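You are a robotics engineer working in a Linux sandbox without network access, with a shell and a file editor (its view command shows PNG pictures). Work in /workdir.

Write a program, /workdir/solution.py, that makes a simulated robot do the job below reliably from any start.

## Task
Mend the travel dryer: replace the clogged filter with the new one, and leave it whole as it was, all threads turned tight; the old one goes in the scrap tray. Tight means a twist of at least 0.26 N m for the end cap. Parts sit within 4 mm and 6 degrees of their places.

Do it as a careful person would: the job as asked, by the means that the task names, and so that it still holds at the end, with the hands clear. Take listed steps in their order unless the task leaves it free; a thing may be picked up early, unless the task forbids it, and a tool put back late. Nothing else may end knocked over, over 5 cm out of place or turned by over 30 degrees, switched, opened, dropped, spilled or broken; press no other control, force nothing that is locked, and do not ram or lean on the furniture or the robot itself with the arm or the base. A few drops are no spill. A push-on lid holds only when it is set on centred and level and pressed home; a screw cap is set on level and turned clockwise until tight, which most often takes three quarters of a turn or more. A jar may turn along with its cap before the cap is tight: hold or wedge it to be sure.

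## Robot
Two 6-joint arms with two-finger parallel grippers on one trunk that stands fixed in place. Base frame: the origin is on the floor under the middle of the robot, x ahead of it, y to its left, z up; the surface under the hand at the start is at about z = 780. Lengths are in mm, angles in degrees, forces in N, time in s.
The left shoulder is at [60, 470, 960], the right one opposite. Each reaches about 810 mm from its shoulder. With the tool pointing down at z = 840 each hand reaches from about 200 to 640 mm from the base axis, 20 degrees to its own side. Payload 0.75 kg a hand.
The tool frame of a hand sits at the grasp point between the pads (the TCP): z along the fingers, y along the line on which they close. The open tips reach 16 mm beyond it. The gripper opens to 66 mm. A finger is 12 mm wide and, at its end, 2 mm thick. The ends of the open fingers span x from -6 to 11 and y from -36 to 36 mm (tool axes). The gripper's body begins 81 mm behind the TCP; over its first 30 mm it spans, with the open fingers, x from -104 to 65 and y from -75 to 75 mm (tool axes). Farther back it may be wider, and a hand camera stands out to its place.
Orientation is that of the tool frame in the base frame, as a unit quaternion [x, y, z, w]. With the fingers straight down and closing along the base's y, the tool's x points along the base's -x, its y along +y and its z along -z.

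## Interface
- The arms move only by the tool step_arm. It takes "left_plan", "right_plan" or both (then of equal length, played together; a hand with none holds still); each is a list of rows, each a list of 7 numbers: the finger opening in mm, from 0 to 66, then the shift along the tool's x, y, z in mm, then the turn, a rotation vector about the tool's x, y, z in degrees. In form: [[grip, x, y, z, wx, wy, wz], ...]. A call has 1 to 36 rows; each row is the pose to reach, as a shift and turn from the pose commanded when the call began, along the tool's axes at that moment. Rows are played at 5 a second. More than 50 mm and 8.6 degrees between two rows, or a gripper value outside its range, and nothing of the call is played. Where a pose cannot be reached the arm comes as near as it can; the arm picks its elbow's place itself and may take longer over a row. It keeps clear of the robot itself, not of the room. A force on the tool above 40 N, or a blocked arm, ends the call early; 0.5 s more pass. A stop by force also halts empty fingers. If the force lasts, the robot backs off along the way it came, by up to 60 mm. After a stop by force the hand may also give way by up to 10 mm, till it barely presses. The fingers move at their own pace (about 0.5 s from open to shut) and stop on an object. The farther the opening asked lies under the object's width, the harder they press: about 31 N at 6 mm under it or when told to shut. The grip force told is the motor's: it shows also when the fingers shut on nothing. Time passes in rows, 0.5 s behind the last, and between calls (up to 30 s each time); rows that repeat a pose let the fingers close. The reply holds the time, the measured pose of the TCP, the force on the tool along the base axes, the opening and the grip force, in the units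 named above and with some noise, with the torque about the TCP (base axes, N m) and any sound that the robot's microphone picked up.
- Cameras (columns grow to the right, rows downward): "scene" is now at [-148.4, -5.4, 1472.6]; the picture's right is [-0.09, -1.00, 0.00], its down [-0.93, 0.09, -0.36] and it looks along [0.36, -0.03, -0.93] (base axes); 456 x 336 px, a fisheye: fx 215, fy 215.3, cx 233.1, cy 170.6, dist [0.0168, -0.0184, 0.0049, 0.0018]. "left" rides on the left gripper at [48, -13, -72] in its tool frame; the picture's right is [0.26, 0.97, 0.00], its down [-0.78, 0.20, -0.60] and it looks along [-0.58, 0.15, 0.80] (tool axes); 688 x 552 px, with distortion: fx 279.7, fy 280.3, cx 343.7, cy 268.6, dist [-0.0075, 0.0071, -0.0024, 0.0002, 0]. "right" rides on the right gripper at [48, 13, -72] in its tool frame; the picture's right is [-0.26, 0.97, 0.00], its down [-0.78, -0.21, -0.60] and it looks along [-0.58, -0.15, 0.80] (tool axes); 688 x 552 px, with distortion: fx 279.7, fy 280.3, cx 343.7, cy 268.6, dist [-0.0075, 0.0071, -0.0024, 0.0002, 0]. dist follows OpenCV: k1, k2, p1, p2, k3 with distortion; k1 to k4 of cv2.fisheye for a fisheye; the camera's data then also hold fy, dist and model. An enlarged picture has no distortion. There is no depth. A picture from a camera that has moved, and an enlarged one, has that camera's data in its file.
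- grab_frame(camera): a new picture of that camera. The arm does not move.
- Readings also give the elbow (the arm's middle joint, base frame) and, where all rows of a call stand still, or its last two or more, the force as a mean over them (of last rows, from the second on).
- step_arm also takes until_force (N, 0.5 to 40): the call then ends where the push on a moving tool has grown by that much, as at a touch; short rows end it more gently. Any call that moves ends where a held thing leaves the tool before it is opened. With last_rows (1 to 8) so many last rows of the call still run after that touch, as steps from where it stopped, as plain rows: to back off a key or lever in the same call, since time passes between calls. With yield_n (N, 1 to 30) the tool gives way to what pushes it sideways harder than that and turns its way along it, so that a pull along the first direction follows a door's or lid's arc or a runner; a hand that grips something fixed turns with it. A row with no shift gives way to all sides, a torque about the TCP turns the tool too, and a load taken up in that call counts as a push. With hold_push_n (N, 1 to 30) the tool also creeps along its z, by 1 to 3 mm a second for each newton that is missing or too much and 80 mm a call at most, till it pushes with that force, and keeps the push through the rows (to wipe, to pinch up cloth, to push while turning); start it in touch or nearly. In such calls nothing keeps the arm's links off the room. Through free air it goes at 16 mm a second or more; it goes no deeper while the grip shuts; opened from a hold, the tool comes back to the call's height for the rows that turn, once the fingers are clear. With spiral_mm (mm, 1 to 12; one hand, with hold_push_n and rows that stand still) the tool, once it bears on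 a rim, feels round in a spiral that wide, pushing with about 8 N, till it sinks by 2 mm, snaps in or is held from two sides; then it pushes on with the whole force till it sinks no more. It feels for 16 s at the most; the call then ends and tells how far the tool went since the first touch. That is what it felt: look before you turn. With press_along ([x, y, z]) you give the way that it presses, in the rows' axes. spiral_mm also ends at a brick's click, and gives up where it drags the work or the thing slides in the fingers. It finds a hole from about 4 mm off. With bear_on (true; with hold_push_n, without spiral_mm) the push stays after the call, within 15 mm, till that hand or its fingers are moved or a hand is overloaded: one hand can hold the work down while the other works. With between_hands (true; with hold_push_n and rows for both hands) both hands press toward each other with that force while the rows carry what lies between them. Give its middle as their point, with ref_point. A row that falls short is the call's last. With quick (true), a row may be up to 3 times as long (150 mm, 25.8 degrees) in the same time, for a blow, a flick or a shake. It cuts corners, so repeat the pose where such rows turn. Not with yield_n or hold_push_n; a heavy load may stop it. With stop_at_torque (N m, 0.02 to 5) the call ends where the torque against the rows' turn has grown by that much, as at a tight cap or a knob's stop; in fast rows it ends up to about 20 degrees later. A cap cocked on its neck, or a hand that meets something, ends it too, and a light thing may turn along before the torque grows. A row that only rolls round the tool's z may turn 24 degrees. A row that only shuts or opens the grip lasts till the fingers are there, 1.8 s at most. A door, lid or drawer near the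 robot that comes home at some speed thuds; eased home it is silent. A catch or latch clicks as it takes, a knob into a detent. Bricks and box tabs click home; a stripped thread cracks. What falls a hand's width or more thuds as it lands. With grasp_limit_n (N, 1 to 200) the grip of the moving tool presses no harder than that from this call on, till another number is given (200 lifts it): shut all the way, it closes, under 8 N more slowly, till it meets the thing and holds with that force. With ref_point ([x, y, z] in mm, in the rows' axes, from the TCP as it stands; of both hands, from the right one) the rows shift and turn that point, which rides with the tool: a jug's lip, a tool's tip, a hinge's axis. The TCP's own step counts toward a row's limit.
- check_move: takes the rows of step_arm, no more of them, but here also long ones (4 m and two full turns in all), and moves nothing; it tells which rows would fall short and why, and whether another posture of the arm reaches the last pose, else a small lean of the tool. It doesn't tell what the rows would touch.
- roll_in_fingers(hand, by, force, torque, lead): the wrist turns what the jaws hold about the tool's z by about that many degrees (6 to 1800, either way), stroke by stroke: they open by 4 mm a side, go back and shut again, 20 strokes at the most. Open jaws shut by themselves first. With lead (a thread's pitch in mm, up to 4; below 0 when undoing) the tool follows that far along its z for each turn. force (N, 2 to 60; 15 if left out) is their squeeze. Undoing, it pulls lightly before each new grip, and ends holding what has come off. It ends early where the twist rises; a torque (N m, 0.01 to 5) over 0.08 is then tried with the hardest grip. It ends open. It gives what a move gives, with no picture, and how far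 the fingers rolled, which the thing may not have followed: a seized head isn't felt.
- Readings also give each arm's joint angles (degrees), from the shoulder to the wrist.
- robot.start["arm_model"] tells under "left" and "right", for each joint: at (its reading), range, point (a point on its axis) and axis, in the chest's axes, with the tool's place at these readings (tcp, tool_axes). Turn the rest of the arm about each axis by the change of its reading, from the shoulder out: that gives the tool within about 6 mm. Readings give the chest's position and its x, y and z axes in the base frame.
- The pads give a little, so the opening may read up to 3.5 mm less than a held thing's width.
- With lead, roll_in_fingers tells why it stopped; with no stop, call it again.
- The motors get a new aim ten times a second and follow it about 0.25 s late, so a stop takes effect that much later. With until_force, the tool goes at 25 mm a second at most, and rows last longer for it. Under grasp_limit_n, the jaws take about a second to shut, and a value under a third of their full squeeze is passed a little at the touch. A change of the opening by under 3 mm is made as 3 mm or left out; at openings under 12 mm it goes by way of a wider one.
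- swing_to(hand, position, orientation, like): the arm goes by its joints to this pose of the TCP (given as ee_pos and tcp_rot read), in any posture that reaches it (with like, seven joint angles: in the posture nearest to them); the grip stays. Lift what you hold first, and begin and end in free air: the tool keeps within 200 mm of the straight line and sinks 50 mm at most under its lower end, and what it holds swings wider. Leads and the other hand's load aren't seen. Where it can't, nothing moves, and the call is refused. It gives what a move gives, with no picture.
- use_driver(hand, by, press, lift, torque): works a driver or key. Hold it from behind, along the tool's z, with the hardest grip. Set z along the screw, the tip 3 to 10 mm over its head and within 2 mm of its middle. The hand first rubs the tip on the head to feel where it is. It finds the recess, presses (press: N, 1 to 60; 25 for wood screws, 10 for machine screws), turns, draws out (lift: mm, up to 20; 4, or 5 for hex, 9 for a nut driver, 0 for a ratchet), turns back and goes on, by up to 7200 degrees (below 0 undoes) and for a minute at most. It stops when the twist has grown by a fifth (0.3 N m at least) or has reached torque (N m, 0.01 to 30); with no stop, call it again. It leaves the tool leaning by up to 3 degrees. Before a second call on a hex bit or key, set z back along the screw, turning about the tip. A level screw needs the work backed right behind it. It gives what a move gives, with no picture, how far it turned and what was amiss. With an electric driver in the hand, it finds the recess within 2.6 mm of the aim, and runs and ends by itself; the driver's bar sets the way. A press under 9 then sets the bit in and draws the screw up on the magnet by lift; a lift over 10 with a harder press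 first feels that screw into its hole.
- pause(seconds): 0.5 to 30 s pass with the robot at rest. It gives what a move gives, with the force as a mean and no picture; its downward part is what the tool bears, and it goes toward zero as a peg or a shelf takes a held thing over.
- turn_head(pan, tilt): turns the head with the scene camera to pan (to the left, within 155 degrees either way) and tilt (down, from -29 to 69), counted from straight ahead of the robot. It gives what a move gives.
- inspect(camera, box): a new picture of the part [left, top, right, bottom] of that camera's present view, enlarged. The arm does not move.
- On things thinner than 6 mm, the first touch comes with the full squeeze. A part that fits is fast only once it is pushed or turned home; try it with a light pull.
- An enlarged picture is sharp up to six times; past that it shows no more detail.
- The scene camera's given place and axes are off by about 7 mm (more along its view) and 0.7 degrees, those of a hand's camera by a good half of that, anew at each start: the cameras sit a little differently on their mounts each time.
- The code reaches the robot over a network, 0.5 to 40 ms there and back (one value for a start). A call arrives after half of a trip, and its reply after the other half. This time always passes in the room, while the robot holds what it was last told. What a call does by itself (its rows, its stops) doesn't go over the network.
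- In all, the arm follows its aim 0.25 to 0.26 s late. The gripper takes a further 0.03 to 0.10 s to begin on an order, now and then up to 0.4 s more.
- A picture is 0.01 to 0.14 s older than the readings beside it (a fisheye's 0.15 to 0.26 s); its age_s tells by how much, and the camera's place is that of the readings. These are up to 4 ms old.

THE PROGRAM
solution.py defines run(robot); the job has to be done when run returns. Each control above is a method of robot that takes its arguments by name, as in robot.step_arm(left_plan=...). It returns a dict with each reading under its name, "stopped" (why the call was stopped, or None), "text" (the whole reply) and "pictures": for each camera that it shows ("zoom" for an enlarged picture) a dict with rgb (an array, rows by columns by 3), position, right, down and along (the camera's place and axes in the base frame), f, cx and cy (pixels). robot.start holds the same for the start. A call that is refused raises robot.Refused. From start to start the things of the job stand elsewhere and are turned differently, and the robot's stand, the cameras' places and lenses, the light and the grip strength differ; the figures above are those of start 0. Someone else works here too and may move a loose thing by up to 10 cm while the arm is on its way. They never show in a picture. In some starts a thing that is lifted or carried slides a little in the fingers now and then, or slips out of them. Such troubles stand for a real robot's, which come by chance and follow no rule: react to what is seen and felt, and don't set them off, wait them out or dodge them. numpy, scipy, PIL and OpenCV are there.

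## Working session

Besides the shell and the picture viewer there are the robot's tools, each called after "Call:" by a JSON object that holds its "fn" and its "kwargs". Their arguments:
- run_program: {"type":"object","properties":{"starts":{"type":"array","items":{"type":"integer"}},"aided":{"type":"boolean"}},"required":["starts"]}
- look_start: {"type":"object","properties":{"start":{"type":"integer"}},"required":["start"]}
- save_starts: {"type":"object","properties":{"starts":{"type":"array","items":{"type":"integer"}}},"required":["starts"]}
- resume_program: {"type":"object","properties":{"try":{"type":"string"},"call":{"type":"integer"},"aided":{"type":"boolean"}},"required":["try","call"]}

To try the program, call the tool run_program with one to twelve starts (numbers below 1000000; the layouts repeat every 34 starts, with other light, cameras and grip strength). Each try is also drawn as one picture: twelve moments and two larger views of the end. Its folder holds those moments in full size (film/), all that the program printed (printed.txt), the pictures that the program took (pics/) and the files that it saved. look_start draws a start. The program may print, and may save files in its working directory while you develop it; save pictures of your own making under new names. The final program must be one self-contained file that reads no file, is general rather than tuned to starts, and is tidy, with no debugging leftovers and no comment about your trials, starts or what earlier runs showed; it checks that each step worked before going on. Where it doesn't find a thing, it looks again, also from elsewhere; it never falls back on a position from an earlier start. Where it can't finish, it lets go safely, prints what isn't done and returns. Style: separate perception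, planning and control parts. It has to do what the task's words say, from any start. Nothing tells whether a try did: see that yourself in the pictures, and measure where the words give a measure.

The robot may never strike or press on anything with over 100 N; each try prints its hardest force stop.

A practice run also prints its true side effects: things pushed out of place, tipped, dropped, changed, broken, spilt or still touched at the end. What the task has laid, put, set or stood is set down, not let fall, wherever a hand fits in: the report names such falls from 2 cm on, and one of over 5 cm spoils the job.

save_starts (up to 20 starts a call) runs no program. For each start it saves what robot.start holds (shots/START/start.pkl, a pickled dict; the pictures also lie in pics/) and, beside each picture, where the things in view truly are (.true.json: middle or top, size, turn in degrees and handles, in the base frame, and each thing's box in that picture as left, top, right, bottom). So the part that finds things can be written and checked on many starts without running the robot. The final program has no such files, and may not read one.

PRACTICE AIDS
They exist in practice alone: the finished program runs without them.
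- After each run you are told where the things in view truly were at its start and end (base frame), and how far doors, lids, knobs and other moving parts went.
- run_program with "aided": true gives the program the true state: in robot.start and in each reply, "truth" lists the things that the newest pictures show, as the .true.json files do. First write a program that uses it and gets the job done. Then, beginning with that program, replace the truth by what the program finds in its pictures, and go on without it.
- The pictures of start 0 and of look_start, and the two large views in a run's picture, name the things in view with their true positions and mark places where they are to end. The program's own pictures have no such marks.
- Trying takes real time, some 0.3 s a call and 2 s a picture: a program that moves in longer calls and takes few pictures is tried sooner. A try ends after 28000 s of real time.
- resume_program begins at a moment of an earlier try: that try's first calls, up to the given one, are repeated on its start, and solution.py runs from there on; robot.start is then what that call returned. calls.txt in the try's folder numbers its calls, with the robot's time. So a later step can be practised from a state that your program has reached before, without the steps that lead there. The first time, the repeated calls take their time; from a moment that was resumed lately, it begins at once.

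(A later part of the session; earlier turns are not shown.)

Call:
{"fn": "resume_program", "kwargs": {"try": "045_start1067", "call": 367, "aided": true}}

```text
start 1067: the program ran to its end; ended at 535 s after 2 calls; force stops 0; side effects: none; picture: runs/051_start1067/film.png
truly, at the start (base frame, mm): dryer stand middle [362.0, -13.0, 838.0], turned -81.0 degrees; cordless travel dryer middle [365.0, -33.0, 872.0], turned -81.0 degrees; new filter middle [323.0, 192.0, 799.0], turned -93.0 degrees; mesh cover middle [356.0, 26.0, 932.0], turned -81.0 degrees; end cap middle [356.0, 26.0, 952.0], turned -81.0 degrees; scrap tray top [311.0, -232.0, 784.0], turned -120.0 degrees; filter board middle [323.0, 192.0, 784.0], turned -93.0 degrees; scrap tray middle [311.0, -232.0, 793.0], turned -120.0 degrees; dryer leaflet middle [619.0, -33.0, 913.0], turned -69.0 degrees
truly, at the end (base frame, mm): dryer stand middle [362.0, -13.0, 838.0], turned -81.0 degrees; cordless travel dryer middle [358.0, -27.0, 889.0], turned -88.0 degrees; new filter middle [357.0, 39.0, 942.0], turned -96.0 degrees; mesh cover middle [356.0, 40.0, 943.0], turned -131.0 degrees; end cap middle [357.0, 41.0, 963.0], turned -92.0 degrees; clogged filter middle [313.0, -236.0, 795.0], turned -127.0 degrees; scrap tray top [311.0, -232.0, 784.0], turned -120.0 degrees; filter board middle [323.0, 192.0, 784.0], turned -93.0 degrees; dryer leaflet middle [619.0, -33.0, 913.0], turned -69.0 degrees; scrap tray middle [311.0, -232.0, 793.0], turned -120.0 degrees; tail comb middle [245.0, -620.0, 759.0], turned -82.0 degrees; hairbrush middle [574.0, 290.0, 796.0], turned 1.0 degrees; hair clump middle [646.0, 292.0, 814.0]
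truly, parts that move: sideboard top drawer slides from 0 (shut) to 400 (open) mm: 0 at the start, 0 to 0 on the way, 0 at the end; sideboard right door turns from 0 (shut) to 88 (open) degrees: 0 at the start, 0 to 0 on the way, 0 at the end
{'left_ee_pos': [357.1, 31.0, 1013.0], 'left_tcp_rot': [0.408, 0.913, 0.004, -0.002], 'left_wrist_force': [-3.3, 6.9, -2.2], 'left_moment': [-0.07, -0.11, 0.0], 'left_grip_width': 66.0, 'left_grip_force': 0.0} None 533.5
["left joints allow a turn about the tool's z of: [180.0, -160.0]"]
[('dryer stand', [362.0, -13.0, 838.0], -81.0, 0), ('cordless travel dryer', [358.0, -27.0, 889.0], -88.0, 6), ('end cap', [357.0, 41.0, 963.0], -92.0, 6)]
[357.1, 31.0, 1013.5] 66.0 0.0
```

```bash
cd /workdir; cat > solution.py <<'E'
import numpy as np
from PIL import Image
def run(robot):
    def show(tag, r):
        p = robot.grab_frame(camera='left'); Image.fromarray(p['pictures']['left']['rgb']).save(tag + '.png')
        t = robot.grab_frame(camera='scene')['truth']
        print(tag, r['left_ee_pos'], r['left_wrist_force'], [(t['centre'], t['yaw'], t.get('tilt')) for t in t if 'cordless' in t['name'] or 'cap' in t['name']])
    show('a', robot.start)
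    show('b', robot.step_arm(left_plan=[[66, x, 0, 0, 0, 0, 0] for x in (8, 16, 24, 30, 30)]))
    show('c', robot.step_arm(left_plan=[[66, 0, 0, z, 0, 0, 0] for z in (-25, -50, -50)]))
E
```

```text
(no output)
```

Call:
{"fn": "resume_program", "kwargs": {"try": "045_start1068", "call": 348, "aided": true}}

```text
start 1068: the program ran to its end; ended at 505 s after 8 calls; force stops 0; side effects: none; picture: runs/052_start1068/film.png
truly, at the start (base frame, mm): dryer stand middle [401.0, 8.0, 838.0], turned -59.0 degrees; cordless travel dryer middle [412.0, -9.0, 872.0], turned -59.0 degrees; new filter middle [344.0, 181.0, 799.0], turned -94.0 degrees; mesh cover middle [380.0, 42.0, 932.0], turned -59.0 degrees; end cap middle [380.0, 42.0, 952.0], turned -59.0 degrees; scrap tray top [372.0, -239.0, 784.0], turned -99.0 degrees; filter board middle [344.0, 181.0, 784.0], turned -94.0 degrees; scrap tray middle [372.0, -239.0, 793.0], turned -99.0 degrees
truly, at the end (base frame, mm): dryer stand middle [401.0, 8.0, 838.0], turned -59.0 degrees; cordless travel dryer middle [412.0, -10.0, 872.0], turned -59.0 degrees; mesh cover middle [381.0, 41.0, 932.0], turned -53.0 degrees; end cap middle [381.0, 42.0, 952.0], turned -60.0 degrees; clogged filter middle [373.0, -238.0, 795.0], turned -91.0 degrees; scrap tray top [372.0, -239.0, 784.0], turned -99.0 degrees; filter board middle [344.0, 181.0, 784.0], turned -94.0 degrees; scrap tray middle [372.0, -239.0, 793.0], turned -99.0 degrees; dryer leaflet middle [666.0, -53.0, 913.0], turned -94.0 degrees; tail comb middle [295.0, -620.0, 759.0], turned -82.0 degrees; hairbrush middle [624.0, 290.0, 796.0], turned 1.0 degrees; hair clump middle [696.0, 292.0, 814.0]
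a [379.2, 40.8, 960.2] [-2.9, 3.8, -4.3] [([412.0, -9.0, 872.0], -60.0, 1), ([384.0, 43.0, 952.0], -61.0, 1)]
b [362.0, 64.7, 954.5] [5.0, -7.1, 0.5] [([412.0, -10.0, 872.0], -59.0, 0), ([381.0, 42.0, 952.0], -60.0, 0)]
c [360.0, 66.9, 999.8] [-0.5, 0.8, -2.7] [([412.0, -10.0, 872.0], -59.0, 0), ([381.0, 42.0, 952.0], -60.0, 0)]
```

Call:
{"fn": "resume_program", "kwargs": {"try": "045_start1067", "call": 366, "aided": true}}

```text
start 1067: the program ran to its end; ended at 536 s after 8 calls; force stops 0; side effects: none; picture: runs/053_start1067/film.png
truly, at the start (base frame, mm): dryer stand middle [362.0, -13.0, 838.0], turned -81.0 degrees; cordless travel dryer middle [365.0, -33.0, 872.0], turned -81.0 degrees; new filter middle [323.0, 192.0, 799.0], turned -93.0 degrees; mesh cover middle [356.0, 26.0, 932.0], turned -81.0 degrees; end cap middle [356.0, 26.0, 952.0], turned -81.0 degrees; scrap tray top [311.0, -232.0, 784.0], turned -120.0 degrees; filter board middle [323.0, 192.0, 784.0], turned -93.0 degrees; scrap tray middle [311.0, -232.0, 793.0], turned -120.0 degrees; dryer leaflet middle [619.0, -33.0, 913.0], turned -69.0 degrees
truly, at the end (base frame, mm): dryer stand middle [362.0, -13.0, 838.0], turned -81.0 degrees; cordless travel dryer middle [365.0, -33.0, 872.0], turned -81.0 degrees; mesh cover middle [355.0, 27.0, 932.0], turned -124.0 degrees; end cap middle [355.0, 26.0, 952.0], turned -85.0 degrees; clogged filter middle [313.0, -236.0, 795.0], turned -127.0 degrees; scrap tray top [311.0, -232.0, 784.0], turned -120.0 degrees; filter board middle [323.0, 192.0, 784.0], turned -93.0 degrees; dryer leaflet middle [619.0, -33.0, 913.0], turned -69.0 degrees; scrap tray middle [311.0, -232.0, 793.0], turned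 -120.0 degrees; tail comb middle [245.0, -620.0, 759.0], turned -82.0 degrees; hairbrush middle [574.0, 290.0, 796.0], turned 1.0 degrees; hair clump middle [646.0, 292.0, 814.0]
truly, parts that move: sideboard top drawer slides from 0 (shut) to 400 (open) mm: 0 at the start, 0 to 0 on the way, 0 at the end; sideboard right door turns from 0 (shut) to 88 (open) degrees: 0 at the start, 0 to 0 on the way, 0 at the end
a [360.1, 30.6, 960.1] [0.9, 1.7, -3.0] [([365.0, -33.0, 872.0], -81.0, 0), ([354.0, 27.0, 952.0], -85.0, 0)]
b [338.9, 52.1, 953.0] [4.2, -7.4, 0.5] [([365.0, -33.0, 872.0], -81.0, 0), ([355.0, 26.0, 952.0], -85.0, 0)]
c [338.3, 53.2, 999.4] [1.3, -1.1, -1.5] [([365.0, -33.0, 872.0], -81.0, 0), ([355.0, 26.0, 952.0], -85.0, 0)]
```

```bash
cd /workdir; ls dev; cat dev/mk.sh; wc -l dev/p_*.py
```

```text
base.py
crop.py
ed.py
final_042.py
final_045.py
fing.pkl
fing0.py
fing1.py
lg.py
mk.sh
mkx.sh
mont.py
old_job1.py
old_job3.py
old_job4.py
old_round.py
ov.py
p_arm.py
p_finger.py
p_head.py
p_job.py
p_plan.py
p_round.py
p_scene.py
p_shapes.py
p_view.py
pm.py
sh.sh
sum.py
t1.py
t10.py
t11.py
t12.py
t13.py
t14.py
t15.py
t16.py
t17.py
t18.py
t19.py
t2.py
t20.py
t21.py
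t22.py
t23.py
t24.py
t25.py
t3.py
t4.py
t5.py
t6.py
t7.py
t8.py
t9.py
tl.py
truth.py
x1.py
x2.py
x3.py
x4.py
x5.py
x6.py
x7.py
x_base.py
x_dev.py
y1.py
y10.py
y11.py
y12.py
y13.py
y14.py
y15.py
y2.py
y3.py
y4.py
y5.py
y6.py
y7.py
y8.py
y9.py
#!/bin/bash
# mk.sh [extra files]: final build without arguments; "x_dev.py" adds the logging hooks
cd /workdir/dev; cat p_head.py p_view.py p_finger.py p_round.py p_shapes.py p_scene.py p_plan.py p_arm.py p_job.py "$@" > ../solution.py; python3 -m pyflakes ../solution.py 2>/dev/null; python3 -m py_compile ../solution.py
  266 dev/p_arm.py
   65 dev/p_finger.py
   69 dev/p_head.py
  566 dev/p_job.py
  194 dev/p_plan.py
  185 dev/p_round.py
  166 dev/p_scene.py
  125 dev/p_shapes.py
  124 dev/p_view.py
 1760 total
```

```bash
cd /workdir; cat dev/p_arm.py
```

```text
# ======================================================================================================================
# Control
# ======================================================================================================================

OPEN = 66.0
STILL = np.zeros(3), np.zeros(3)


class Trouble(Exception):
    """A step didn't work."""


class Rig:
    """The robot and its latest readings."""

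    def __init__(self, robot):
        self.robot, self.readings = robot, robot.start

    def call(self, name, **arguments):
        try:
            reply = getattr(self.robot, name)(**arguments)
        except self.robot.Refused as refusal:
            raise Trouble(f"{name} was refused: {refusal}") from refusal
        if "left_ee_pos" in reply:
            self.readings = reply
        return reply

    def picture(self, camera, middle=None, size=None, frame=None):
        """A new picture; with middle and size (pixels), that part of the frame enlarged."""
        if middle is None:
            return self.call("grab_frame", camera=camera)["pictures"][camera]
        corner = np.clip(middle - size / 2, 0, frame - size)
        box = [int(v) for v in (*corner, *(corner + size))]
        return self.call("inspect", camera=camera, box=box)["pictures"]["zoom"]


class Head:
    """The head and its camera."""

    def __init__(self, rig):
        self.rig = rig
        self.wide = None

    def face_table(self):
        self.rig.call("turn_head", pan=4, tilt=52)
        self.wide = View(self.rig.picture("scene"))

    def look(self, point, size):
        """A view of so many of the wide view's pixels about a point, enlarged."""
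        return View(self.rig.picture("scene", self.wide.project(point), np.full(2, size), self.wide.size))


class Arm:
    """One arm with its gripper and camera. Its poses are corrected for the tilt that the readings miss."""

    def __init__(self, rig, side):
        self.rig, self.side = rig, side
        self.opening = OPEN
        self.tilt = np.zeros(3)         # rotation vector, in axes that turn with the arm about its shoulder
        self.camera = None              # the wide view in the tool frame
        self.camera_turn = np.eye(3)
        self.part = self.held = None    # what it holds, and its placed shape in the tool frame

    def reading(self, name):
        return np.array(self.rig.readings[f"{self.side}_{name}"], float)

    def correction(self, tcp):
        return turn(turn(UP * bearing(self.side, tcp)) @ self.tilt)

    @property
    def read_pose(self):
        return self.reading("ee_pos"), Rotation.from_quat(self.reading("tcp_rot")).as_matrix()

    @property
    def pose(self):
        tcp, axes = self.read_pose
        return tcp, self.correction(tcp) @ axes

    @property
    def width(self):
        return float(self.reading("grip_width"))

    @property
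    def swivel(self):
        tcp, axes = self.pose
        return (np.degrees(np.arctan2(-axes[0, 1], axes[1, 1])) - bearing(self.side, tcp) + 180) % 360 - 180

    @property
    def twist(self):
        """The torque against a clockwise turn about the vertical, from the joint that rolls the hand."""
        along = -self.pose[1][:, 2]
        return float(self.reading("moment") @ along / along[2])

    @property
    def carried(self):
        """What it holds, in the base frame."""
        return self.held.moved(*self.pose)

    @property
    def holds(self):
        return abs(self.width - self.part.width) < 4

    @property
    def lean(self):
        """How far the tool leans when the held part is upright."""
        return lean_for(self.held.axis)

    def holding_pose(self, stance, origin):
        """The tool pose, near the stance's, that has the held part upright with its underside here."""
        axes = stance.axes(origin)
        axes = turn(swing(axes @ self.held.axis, UP)) @ axes
        return origin - axes @ self.held.origin, axes

    # Moves

    def play(self, steps, **options):
        """Play steps (shift, rotation vector; along the tool's axes). Returns why they were stopped, or None."""
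        rows = [[float(v) for v in (self.opening, *shift, *rotation)] for shift, rotation in steps]
        return self.rig.call("step_arm", **{f"{self.side}_plan": rows}, **options)["stopped"]

    def move(self, tcp, axes, stride=30.0, **options):
        """Go straight to a pose. Each call also takes up what the soft joints have left of the last one."""
        while True:
            start, start_axes = self.read_pose
            shift = start_axes.T @ (tcp - start)
            rotation = turn_vector(start_axes.T @ self.correction(tcp).T @ axes)
            count = int(max(np.linalg.norm(shift) / stride, np.linalg.norm(rotation) / 7.5)) + 1
            shares = np.minimum(np.arange(1, min(count + 1, 36) + 1) / count, 1)
            stopped = self.play([(shift * share, rotation * share) for share in shares], **options)
            if stopped or count <= 36:
                return stopped

    def go(self, tcp, axes, stride=30.0):
        """Move through free air, leaning the tool where the pose is out of reach."""
        correction = self.correction(tcp)
        stopped = self.move(tcp, correction @ leaned_into_reach(self.side, tcp, correction.T @ axes), stride)
        if stopped:
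            raise Trouble(f"the {self.side} arm was stopped: {stopped}")

    def rise(self, height):
        tcp, axes = self.pose
        for _ in range(2):
            if self.pose[0][2] < height - 12:
                self.go(np.append(tcp[:2], height), axes)

    def travel(self, tcp, axes):
        """Go up, across and down, so as to arrive from above."""
        start = self.pose[0]
        far = np.linalg.norm((tcp - start)[:2]) > 45
        height = max(tcp[2] + 15, TRAVEL_HEIGHT if far else 0)
        if far:
            self.rise(height)
        if abs(self.swivel) > 55:
            self.spin(-self.swivel)
        self.go(np.append(tcp[:2], height), axes)
        self.go(tcp, axes)

    def withdraw(self):
        """Go aside, out of the other arm's way and out of the head's sight of the table."""
        rest = SHOULDERS[self.side] * [0, 0.85, 0] + [290, 0, TABLE + 280]
        if np.linalg.norm(self.pose[0] - rest) > 30:
            self.travel(rest, Stance(self.side, self.lean if self.part else -10).axes(rest))

    def creep(self, tcp, axes):
        """Go up or down in short steps, steering sideways: the joints' friction then acts steadily.

        Returns whether it got there.
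        """
        way = np.sign(tcp[2] - self.pose[0][2])
        unanswered = 0.0
        while unanswered < (25 if way < 0 else 40):
            here, here_axes = self.pose
            left = way * (tcp[2] - here[2])
            if left < 0.8:
                return True
            step = min(left + 0.5, 3.0 if left < 12 else 6.0)
            if self.move(here + np.append(0.6 * (tcp - here)[:2], way * step),
                         turn(0.3 * turn_vector(axes @ here_axes.T)) @ here_axes):
                break
            unanswered += step - way * (self.pose[0][2] - here[2])
        return False

    def lower(self, tcp, axes, tolerance):
        """Creep down to a pose; again, from higher up, where that ends too far aside. Returns whether it got down."""
        for again in range(4):
            if again:
                self.go(tcp + 35 * UP, axes)
            if not self.creep(tcp, axes):
                return False
            if level_distance(self.pose[0], tcp) < tolerance + 0.3 * again:
                break
        return True

    def touch_down(self, way, force):
        """Go straight down, by this way at most, till something bears this force. Returns whether something does."""
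        tcp, axes = self.pose
        for _ in range(4):
            before = self.pose[0][2]
            if not self.move(tcp - way * UP, axes, 3.0, until_force=force):
                return False
            # The joints' friction can stop the move as well, so it counts only once the hand gets no further.
            if before - self.pose[0][2] < 2.5 or not self.holds:
                break
        return True

    def spin(self, angle, axis=-UP, shift=np.zeros(3), trim=np.zeros(3), pace=20.0, **options):
        """Turn about an axis (tool frame) through the middle of the held part, or else the pinch point.

        The shift and the trim, a small rotation vector, are in the base frame and are spread over the turn.
        """
        shift, trim = self.pose[1].T @ shift, self.pose[1].T @ trim
        pivot = self.held.at(self.part.pinch) if self.part else PINCH
        if axis[0] or trim.any():
            pace = min(pace, 7.5)
        count = min(int((abs(angle) + np.linalg.norm(trim)) / pace) + 1, 35)
        steps = []
        for share in np.minimum(np.arange(1, count + 2) / count, 1):
            rotation = axis * angle * share
            if trim.any():
                rotation = turn_vector(turn(trim * share) @ turn(rotation))
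            steps.append((pivot - turn(rotation) @ pivot + shift * share, rotation))
        return self.play(steps, **options)

    def grip(self, part, seen, squeeze):
        self.opening = 0.0
        self.play([STILL] * 3, grasp_limit_n=squeeze)
        if abs(self.width - part.width) > 4:
            raise Trouble(f"the fingers missed the {part.name}")
        self.part, self.held = part, seen.relative_to(*self.pose)
        self.held.origin[1] = 0.0

    def open(self, opening=OPEN):
        self.opening, self.part, self.held = opening, None, None
        self.play([STILL] * 2)

    # Sight

    def calibrate(self):
        """Find the camera's true place on the hand from the open fingers. Returns how well they fitted."""
        picture = self.rig.picture(self.side)
        tcp, axes = self.read_pose
        given = picture_axes(picture) @ axes
        self.camera = View(picture, axes.T @ (picture["position"] - tcp), given)
        quality = calibrate_mount(self.camera, self.width)
        self.camera_turn = given.T @ self.camera.axes
        return quality

    def look(self, point, zoom=2.0):
        """A view from the hand, enlarged about a point."""
        tcp, axes = self.pose
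        size = self.camera.size
        picture = (self.rig.picture(self.side) if zoom == 1 else
                   self.rig.picture(self.side, self.camera.project(axes.T @ (point - tcp)), size / zoom, size))
        view = View(picture, tcp + axes @ self.camera.position,
                    picture_axes(picture) @ self.read_pose[1] @ self.camera_turn @ axes.T)
        view.blockers = [Fingers(tcp, axes, self.width)]
        return view

    def learn_tilt(self, upright):
        """Correct the poses by a thing that is known to stand upright. Returns that thing, corrected too."""
        tcp = self.pose[0]
        change = swing(upright.axis, UP)
        self.tilt += turn(UP * -bearing(self.side, tcp)) @ change
        return upright.moved(tcp - turn(change) @ tcp, turn(change))
```

```bash
cd /workdir; cat dev/p_job.py
```

```text
# ======================================================================================================================
# The job
# ======================================================================================================================

MENDED = [NEW_FILTER, COVER, CAP]
THREAD_TURN = 360 * THREAD_LENGTH / PITCH
TIGHT = 0.40                            # N m as read: the 0.26 asked for, with a margin for the wrist's friction
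FIRM = 40                               # squeeze for loosening and tightening
OVERVIEW = (160, -520), (760, 640)
LOOKOUTS = (380, 60), (380, 330), (380, -210), (540, 200), (540, -100), (330, 520), (330, -420)
SURE = 0.45                             # quality of a fit that shows a part to be there
LIKELY = 0.3                            # and of one that bears out a thing where it is expected
DISTINCT = 0.24                         # by how much the fit of a loose part has to beat chance
MOST_TROUBLES = 12


class Bench:
    """What is known of the things on the table, and the close looks that keep it up to date."""

    def __init__(self):
        self.fitted = [OLD_FILTER, COVER, CAP]      # innermost first
        self.loose = {}                             # placed shapes of the other parts, as far as they are known
        self.lost = {NEW_FILTER: None}              # where the rest were last seen
        self.dryer = self.handle = None             # the top of the dryer's body, and the way its handle points
        self.snags = np.zeros((0, 4))               # balls where the fingers last met something beside a part
        self.top = self.dryer_in_top = self.tray_in_top = self.leaflet_in_top = None

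    @property
    def shift(self):
        """From places in the head's top view to places as the hand that last saw the dryer has them."""
        return (self.dryer - self.dryer_in_top) * [1, 1, 0]

    @property
    def tray(self):
        return self.tray_in_top + self.shift

    @property
    def obstacles(self):
        leaflet = leaflet_obstacle(self.leaflet_in_top) + np.append(self.shift, 0)
        return np.vstack([dryer_obstacle(self.dryer, self.handle), leaflet, self.snags])

    @property
    def askew(self):
        """The parts that lie on the dryer without being fitted."""
        return [part for part, place in self.loose.items() if place.origin[2] > BODY_TOP - 20]

    def place_of(self, part):
        if part in self.fitted:
            return Placed(part.shape, self.dryer + part.seat * UP, UP)
        return self.loose[part]

    def parking(self, side, lean, part):
        taken = [place.origin - self.shift for place in self.loose.values()]
        spots = [(merit, spot + self.shift) for merit, spot in parking_spots(self.top, self.dryer_in_top, taken)]
        return plan_parking(side, lean, part, spots, self.obstacles)

    def forget(self, part):
        if part in self.fitted:
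            self.fitted.remove(part)
        self.loose.pop(part, None)

    def lose(self, part, point):
        self.forget(part)
        self.lost[part] = point

    def size_up(self, arm):
        """Find the dryer as it stands freely, and with it the hand's tilt. Returns the view and the fit."""
        view = arm.look(self.dryer)
        fit = locate_whole_dryer(view, Placed(BODY, [*self.dryer[:2], BODY_TOP], UP), (45, 18, 12))
        if fit.quality < LIKELY:
            arm.tilt = np.zeros(3)
            raise Trouble("the dryer isn't where it was")
        self.dryer = arm.learn_tilt(fit).origin
        return view, fit

    def check_fitted(self, view, dryer):
        """Make sure that the outermost part on the dryer is the one it should be."""
        if self.fitted and locate_on_dryer(view, dryer, self.fitted[-1]).quality < SURE:
            missing = self.fitted[-1]
            self.lose(missing, self.dryer)
            raise Trouble(f"the {missing.name} isn't on the dryer")

    def see_dryer(self, view, fitted, leeway):
        """Fit the dryer from near by, and follow it as it rocks in its stand."""
        fit = locate_dryer(view, Placed(BODY, self.dryer, UP), fitted, leeway)
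        if fit.quality < 0.2:
            raise Trouble("the dryer isn't where it was")
        self.dryer = np.append(fit.at(THREAD_TOP)[:2], self.dryer[2])
        return fit

    def see_part(self, arm, part, radius):
        known = self.place_of(part)
        view = arm.look(known.at(part.height / 2))
        if part in self.fitted:
            fit = locate_on_dryer(view, self.see_dryer(view, self.fitted, (radius, 4, 2)), part)
            there = fit.quality > SURE
        else:
            guess = Placed(part.shape, known.origin, known.axis if part in self.askew else UP)
            fit = self.loose[part] = locate(view, guess, (radius, min(radius, 15), 8))
            there = beyond_chance(view, fit) > DISTINCT
        if not there:
            self.lose(part, known.origin)
            raise Trouble(f"the {part.name} isn't where it was")
        return fit

    def see_cap(self, arm, cap):
        """The cap on its thread, between the open fingers."""
        view = arm.look(cap.origin)
        cap = locate(view, Placed(CAP.shape, cap.origin, UP), (8, 7, 7))
        if cap.quality < SURE:
            raise Trouble("the end cap isn't seen on its thread")
        return cap

    @staticmethod
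    def see_held(arm, point=None, zoom=2.0):
        """Find how the held part lies in the fingers. Returns the view."""
        if not arm.holds:
            raise Trouble(f"the {arm.part.name} has slipped out")
        view = arm.look(arm.carried.at(arm.part.height / 2) if point is None else point, zoom)
        fit = locate(view, arm.carried, (10, 10, 20))
        if fit.quality < LIKELY:
            raise Trouble(f"the {arm.part.name} isn't seen in the fingers")
        arm.held = fit.relative_to(*arm.pose)
        view.blockers.append(fit)
        return view

    def see_tray(self, arm):
        """The middle of the tray's floor, under the held part."""
        view = arm.look(self.tray, 1)
        view.blockers.append(arm.carried)
        middle = follow_tray(view, self.tray)
        if middle is None:
            raise Trouble("the scrap tray isn't where it was")
        return middle

    def held_over_dryer(self, arm):
        """Look at the held part and the dryer together. Returns how far it is off the axis and over the body."""
        view = self.see_held(arm, (arm.carried.origin + self.dryer) / 2, 1.7)
        dryer = self.see_dryer(view, [part for part in self.fitted if part is not arm.part], (4, 2.5, 1))
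        return level_distance(arm.carried.origin, self.dryer), arm.carried.origin[2] - dryer.origin[2]


class Job:
    """The steps of the job. Each starts and ends with empty hands, so that any of them can be tried again."""

    def __init__(self, robot):
        rig = Rig(robot)
        self.head = Head(rig)
        self.arms = {side: Arm(rig, side) for side in SHOULDERS}
        self.bench = Bench()
        self.scrapped = self.tight = self.cocked = False
        self.screwed = THREAD_TURN      # how far the cap is turned onto its thread

    # Looking over the table

    def use(self, side):
        """This arm, with the other one out of its way."""
        for other in self.arms.values():
            if other.side != side:
                other.withdraw()
        return self.arms[side]

    def overviews(self, near=None):
        """Top views of the table: the head's, then those of the hands, beginning over this point."""
        yield self.bench.top
        for place in ([] if near is None else [near[:2]]) + list(LOOKOUTS):
            point = np.append(place, TABLE)
            for side in nearest_first(point):
                if not self.arms[side].part and in_reach(side, *lookout(side, point)):
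                    arm = self.use(side)
                    arm.travel(*lookout(side, point))
                    yield TopView([arm.look(point, 1)], *OVERVIEW)

    def look_for(self, name, finder):
        for top in self.overviews():
            found = finder(top)
            if found is not None:
                return top, found
        raise Trouble(f"the {name} isn't found")

    def survey(self):
        bench = self.bench
        for arm in self.arms.values():
            arm.withdraw()
        self.head.face_table()
        bench.top = TopView([self.head.look([390, y, TABLE + 20], 120) for y in (-280, 60, 400)], *OVERVIEW)
        for arm in self.arms.values():
            if arm.camera is None:
                arm.calibrate()
        bench.tray_in_top = self.look_for("scrap tray", find_tray)[1]
        top, dryer = self.look_for("dryer", lambda top: find_dryer(top, bench.fitted))
        bench.handle = find_handle(top, dryer)
        bench.leaflet_in_top = find_leaflet(bench.top, dryer.origin)
        if bench.dryer is None or level_distance(dryer.origin, bench.dryer_in_top) > 10:
            bench.dryer = dryer.origin
        bench.dryer_in_top = dryer.origin

    def size_up(self, stance):
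        """Look the dryer over with this hand, from a place that is true to the stance."""
        arm = self.use(stance.side)
        for _ in range(4):
            aimed = self.bench.dryer + THREAD_TOP * UP
            arm.travel(*Stance(stance.side, stance.lean).vantage(aimed))
            view, dryer = self.bench.size_up(arm)
            if level_distance(self.bench.dryer, aimed) < 12 and angle_between(dryer.axis, UP) < 2:
                break
        return view, dryer

    def search(self, part):
        """Find a part whose place isn't known."""
        last = self.bench.lost[part]
        by_dryer = last is not None and level_distance(last, self.bench.dryer) < 60
        if not (by_dryer and self.search_dryer(part) or self.search_table(part, last)):
            raise Trouble(f"the {part.name} isn't found")
        del self.bench.lost[part]

    def search_dryer(self, part):
        bench, side = self.bench, nearest_first(self.bench.dryer)[0]
        view, dryer = self.size_up(Stance(side, 25))
        if locate_on_dryer(view, dryer, part).quality > SURE:
            bench.fitted.append(part)
            return True
        guess = Placed(part.shape, bench.dryer + (THREAD_TOP - 14) * UP, UP)
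        fit = locate_askew(self.arms[side].look(guess.origin), guess, 25)
        rivals = [locate_on_dryer(view, dryer, outermost).quality for outermost in bench.fitted[-1:]]
        if fit.quality > max([SURE + 0.1, *rivals]):
            bench.loose[part] = fit
        return part in bench.loose

    def search_table(self, part, near):
        """Go to each thing that looks like the part from afar, and make sure of it from near by."""
        bench = self.bench
        others = [place.origin for place in bench.loose.values()]
        for top in self.overviews(near):
            for guess in find_parts(top, part, near):
                if top is bench.top:
                    guess.origin += bench.shift
                stance = plan_carry(guess.at(part.pinch), guess.at(part.pinch), bench.obstacles)
                if stance is None or any(level_distance(guess.origin, other) < 30 for other in others):
                    continue
                arm = self.use(stance.side)
                arm.travel(*stance.vantage(guess.at(part.pinch + 20)))
                view = arm.look(guess.at(part.height / 2))
                fit = identify(view, guess, (35, 15, 8))
                if fit.shape is part.shape and beyond_chance(view, fit) > DISTINCT:
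                    bench.loose[part] = fit
                    return True
                others.append(guess.origin)
        return False

    # Taking and putting

    def reach_round(self, stance, part):
        """Bring the open fingers round a part. Returns the arm, and the part as seen from near by."""
        bench, arm = self.bench, self.use(stance.side)
        if part in bench.fitted:
            bench.check_fitted(*self.size_up(stance))
        else:
            for _ in range(3):
                aimed = bench.place_of(part).at(part.pinch)
                arm.travel(*stance.vantage(aimed))
                seen = bench.see_part(arm, part, 35).at(part.pinch)
                if part not in bench.askew and clearance(*stance.pose(seen), bench.obstacles) < 5:
                    raise Trouble(f"the hand has no room round the {part.name}")
                if level_distance(seen, aimed) < 15:
                    break
        point = bench.place_of(part).at(part.pinch)
        arm.go(*stance.pose(point + 40 * UP))
        arm.creep(*stance.pose(point + 24 * UP))
        seen = bench.see_part(arm, part, 7)
        if not arm.lower(*stance.pose(seen.at(part.pinch)), 2.2):
            bench.snags = finger_obstacle(*arm.pose)
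            raise Trouble(f"the fingers don't get round the {part.name}")
        return arm, seen

    def lift(self, arm):
        self.bench.forget(arm.part)
        self.draw_off(arm)
        arm.rise(arm.pose[0][2] + 35)
        self.bench.see_held(arm)

    def draw_off(self, arm):
        """Draw a held part that is round the spigot straight off it."""
        origin = arm.carried.origin
        way = self.bench.dryer[2] + THREAD_TOP + 6 - origin[2]
        if level_distance(origin, self.bench.dryer) < 40 and 0 < way < 50:
            tcp, axes = arm.pose
            if not arm.creep(tcp + way * UP, axes):
                raise Trouble(f"the {arm.part.name} doesn't come off")

    def take(self, part, stance):
        arm, seen = self.reach_round(stance, part)
        arm.grip(part, seen, part.squeeze)
        self.lift(arm)
        return arm

    def carry_stance(self, part, target):
        stance = plan_carry(self.bench.place_of(part).at(part.pinch), target + part.pinch * UP, self.bench.obstacles)
        if stance is None:
            raise Trouble(f"no hand can carry the {part.name} there")
        return stance

    def hover(self, arm, spot):
        """Carry the held part to a little over a spot. Returns the stance in which it can be set down there."""
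        rating = rated_stance(arm.side, arm.lean, spot + arm.part.pinch * UP, self.bench.obstacles)
        if rating is None:
            raise Trouble(f"the {arm.part.name} can't be set down there")
        arm.travel(*arm.holding_pose(rating[1], spot + 42 * UP))
        self.bench.see_held(arm)
        return rating[1]

    def set_down(self, arm, stance, spot):
        bench, part = self.bench, arm.part
        if level_distance(arm.carried.origin, spot) > 12:
            arm.go(*arm.holding_pose(stance, spot + 38 * UP), 8)
        arm.go(*arm.holding_pose(stance, spot + 20 * UP), 8)
        if not arm.touch_down(50, 4) or not arm.holds or arm.carried.origin[2] > spot[2] + 12:
            raise Trouble(f"the {part.name} doesn't come to stand")
        bench.loose[part] = arm.carried
        arm.open(min(part.width + 10, OPEN))
        arm.rise(arm.pose[0][2] + 50)
        arm.open()
        bench.see_part(arm, part, 10)

    def park(self, arm):
        spot = self.bench.parking(arm.side, arm.lean, arm.part)
        if spot is None:
            raise Trouble(f"there is no room for the {arm.part.name}")
        self.set_down(arm, self.hover(arm, spot), spot)

    def bring(self, part, stance):
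        """Fetch a part and lower it over the spigot till it bears."""
        bench = self.bench
        bench.check_fitted(*self.size_up(stance))
        arm = self.take(part, stance)

        def pose(height):
            if abs(arm.lean - stance.lean) > 10:
                raise Trouble(f"the {part.name} has turned in the fingers")
            return arm.holding_pose(Stance(arm.side, arm.lean), bench.dryer + height * UP)

        arm.travel(*pose(THREAD_TOP + 50))
        bench.held_over_dryer(arm)
        arm.go(*pose(THREAD_TOP + 32))
        arm.creep(*pose(THREAD_TOP + 16))
        bench.held_over_dryer(arm)
        arm.lower(*pose(THREAD_TOP + 2), 1.3)
        if part is not CAP:
            arm.creep(*pose(part.seat + 3))
        arm.touch_down(25, 4)
        aside, height = bench.held_over_dryer(arm)
        if aside > 3 or height - part.seat > (THREAD_LENGTH + 6 if part is CAP else 9):
            raise Trouble(f"the {part.name} doesn't go on")
        bench.fitted.append(part)
        return arm

    # The cover and the filters

    def take_off(self, part):
        place = self.bench.place_of(part)
        for stance, lean in plan_take_off(place.at(part.pinch), place.axis):
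            if self.bench.parking(stance.side, lean, part) is not None:
                return self.park(self.take(part, stance))
        raise Trouble(f"no hand can take the {part.name} off")

    def scrap_filter(self):
        bench = self.bench
        if level_distance(bench.place_of(OLD_FILTER).origin, bench.tray) > TRAY_SIZE.min() / 2:
            arm = self.take(OLD_FILTER, self.carry_stance(OLD_FILTER, bench.tray))
            stance = self.hover(arm, bench.tray)
            self.set_down(arm, stance, bench.see_tray(arm))
        self.scrapped = True

    def fit(self, part):
        arm = self.bring(part, self.carry_stance(part, self.bench.dryer))
        arm.open()
        arm.rise(arm.pose[0][2] + 50)
        self.bench.see_part(arm, part, 6)

    # The cap

    def strokes(self, suits=lambda stance: True):
        tilts = {side: arm.correction(self.bench.dryer) for side, arm in self.arms.items()}
        for stance, sweep in plan_strokes(self.bench.dryer + (CAP.seat + CAP.pinch) * UP, tilts):
            if suits(stance):
                return stance, sweep
        raise Trouble("no hand can turn the end cap")

    def grip_anew(self, arm, stance, cap, squeeze):
        """Swing the open fingers round the cap to this stance, centre them and grip. Returns the cap as seen."""
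        arm.spin(stance.swivel - arm.swivel, stance.upright)
        cap = self.bench.see_cap(arm, cap)
        goal, axes = stance.pose(cap.at(CAP.pinch))
        for _ in range(3):
            tcp, present = arm.pose
            error = cap.at(CAP.pinch) - tcp - present @ PINCH
            slant = swing(present @ stance.upright, UP)
            centred = np.linalg.norm(error[:2]) < 2.5 and error[2] < 5 and np.linalg.norm(slant) < 3
            if centred and error[2] > -2.5:
                break
            if stance.lean and abs(stance.swivel) > 20:
                # Arriving by the same swing each time leaves the joints' friction as it was.
                arm.spin(-0.5 * stance.swivel, stance.upright, error, slant)
                arm.spin(0.5 * stance.swivel, stance.upright)
                continue
            if not centred:
                arm.go(goal + 25 * UP, axes)
            arm.creep(goal, axes)
        arm.grip(CAP, cap, squeeze)
        return cap

    def turn_cap(self, arm, angle, axis, pace, torque):
        """Turn the gripped cap along its thread, till it takes this torque. Returns whether it did."""
        before = arm.swivel
        stopped = arm.spin(angle, axis, PITCH * angle / 360 * UP, pace=pace, stop_at_torque=torque)
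        self.screwed -= arm.swivel - before
        return bool(stopped)

    def comes_off(self, arm):
        """Lift the cap a little, while the head watches whether the dryer comes along. If it does, set it back."""
        middle = self.bench.dryer_in_top - 45 * UP
        before = self.head.look(middle, 70)
        tcp, axes = arm.pose
        if arm.creep(tcp + 15 * UP, axes) and dryer_rise(before, self.head.look(middle, 70), middle) < 6:
            return True
        arm.touch_down(40, 3)
        return False

    def unscrew(self):
        bench = self.bench
        stance, sweep = self.strokes(lambda stance: bench.parking(stance.side, stance.lean, CAP) is not None)
        arm, cap = self.reach_round(stance, CAP)
        for stroke in range(int(THREAD_TURN / sweep)):
            cap = self.grip_anew(arm, Stance(stance.side, stance.lean, -sweep), cap, FIRM)
            if stroke == 0 and self.screwed > 90:
                self.turn_cap(arm, 25, stance.upright, 5, 0.8)
            angle = sweep - arm.swivel
            if self.screwed > 40 and abs(self.screwed - angle) < 30:
                # A cap that is let go of at the very end of its thread may tip off it.
                angle = self.screwed - 30
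            stopped = self.turn_cap(arm, angle, stance.upright, 9, 0.2)
            if (stopped or self.screwed < 0) and self.comes_off(arm):
                self.screwed, self.cocked = 0.0, False
                self.lift(arm)
                return self.park(arm)
            arm.open()
        raise Trouble("the end cap doesn't come off")

    def screw_on(self):
        bench = self.bench
        if CAP in bench.fitted:
            stance, sweep = self.strokes()
            arm, cap = self.reach_round(stance, CAP)
            arm.grip(CAP, cap, CAP.squeeze)
        else:
            point = bench.place_of(CAP).at(CAP.pinch)
            stance, sweep = self.strokes(lambda stance: rated_stance(stance.side, stance.lean, point, bench.obstacles))
            arm = self.bring(CAP, rated_stance(stance.side, stance.lean, point, bench.obstacles)[1])
        stopped = self.turn_cap(arm, -min(sweep, 90) - arm.swivel, arm.pose[1].T @ UP, 9, 0.15)
        for _ in range(int(THREAD_TURN / sweep)):
            cap = arm.carried
            arm.open()
            if not stopped:
                self.grip_anew(arm, Stance(stance.side, stance.lean, sweep), cap, CAP.squeeze)
                stopped = self.turn_cap(arm, -sweep - arm.swivel, stance.upright, 9, 0.15)
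                continue
            self.grip_anew(arm, Stance(stance.side, stance.lean, 10), cap, FIRM)
            if self.tighten(arm, stance):
                arm.open()
                arm.rise(arm.pose[0][2] + 50)
                bench.check_fitted(*self.size_up(stance))
                self.tight = True
                return
            stopped = False
        raise Trouble("the end cap doesn't get tight")

    def tighten(self, arm, stance):
        """Turn the gripped cap on in small steps. Returns whether it got tight."""
        for _ in range(20):
            self.turn_cap(arm, -1.5, stance.upright, 9, 2 * TIGHT)
            if self.screwed < THREAD_TURN - 360 and arm.twist > TIGHT / 2:
                self.cocked = True
                raise Trouble("the end cap binds before it is down")
            if arm.twist > TIGHT:
                return True
        return False

    # The whole

    def next_step(self):
        """Do the next thing that is missing."""
        bench, fitted = self.bench, self.bench.fitted
        holding = [arm for arm in self.arms.values() if arm.part]
        wrong = fitted != MENDED[:len(fitted)]
        if holding:
            self.park(holding[0])
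        elif bench.lost:
            self.search(next(iter(bench.lost)))
        elif bench.askew:
            self.take_off(bench.askew[0])
        elif CAP in fitted and (wrong or self.cocked):
            self.unscrew()
        elif wrong and fitted != [OLD_FILTER]:
            self.take_off(fitted[-1])
        elif not self.scrapped:
            self.scrap_filter()
        elif len(fitted) < 2:
            self.fit(MENDED[len(fitted)])
        else:
            self.screw_on()

    def get_clear(self):
        """After a trouble: let go of what is on the dryer or has slipped out, and keep the rest."""
        for arm in self.arms.values():
            if arm.part and arm.part not in self.bench.fitted:
                if arm.holds:
                    self.draw_off(arm)
                    continue
                self.bench.lose(arm.part, arm.pose[0])
            if arm.opening < OPEN:
                arm.open()

    def put_down(self, arm):
        """Get rid of a held part: on a parking place, or else on whatever is under the hand's place of rest."""
        if arm.part and not attempt(self.park, arm) and arm.part:
            arm.withdraw()
            arm.touch_down(arm.pose[0][2] - TABLE, 4)
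            arm.open()

    def undone(self):
        steps = {"the clogged filter isn't in the scrap tray": self.scrapped,
                 **{f"the {part.name} isn't fitted": part in self.bench.fitted for part in MENDED},
                 "the end cap isn't tight": self.tight}
        return [step for step, done in steps.items() if not done]

    def work(self):
        self.get_clear()
        self.survey()
        while not self.tight:
            self.next_step()

    def do(self):
        for _ in range(MOST_TROUBLES):
            if attempt(self.work):
                break
        attempt(self.get_clear)
        for arm in self.arms.values():
            attempt(self.put_down, arm)
            attempt(arm.withdraw)
        print("Not done: " + "; ".join(self.undone()) + "." if self.undone() else "The dryer is mended.")


def attempt(step, *arguments):
    """Returns whether the step went without trouble."""
    try:
        step(*arguments)
    except Trouble as trouble:
        print(f"Trouble: {trouble}.")
        return False
    return True


def run(robot):
    Job(robot).do()
```

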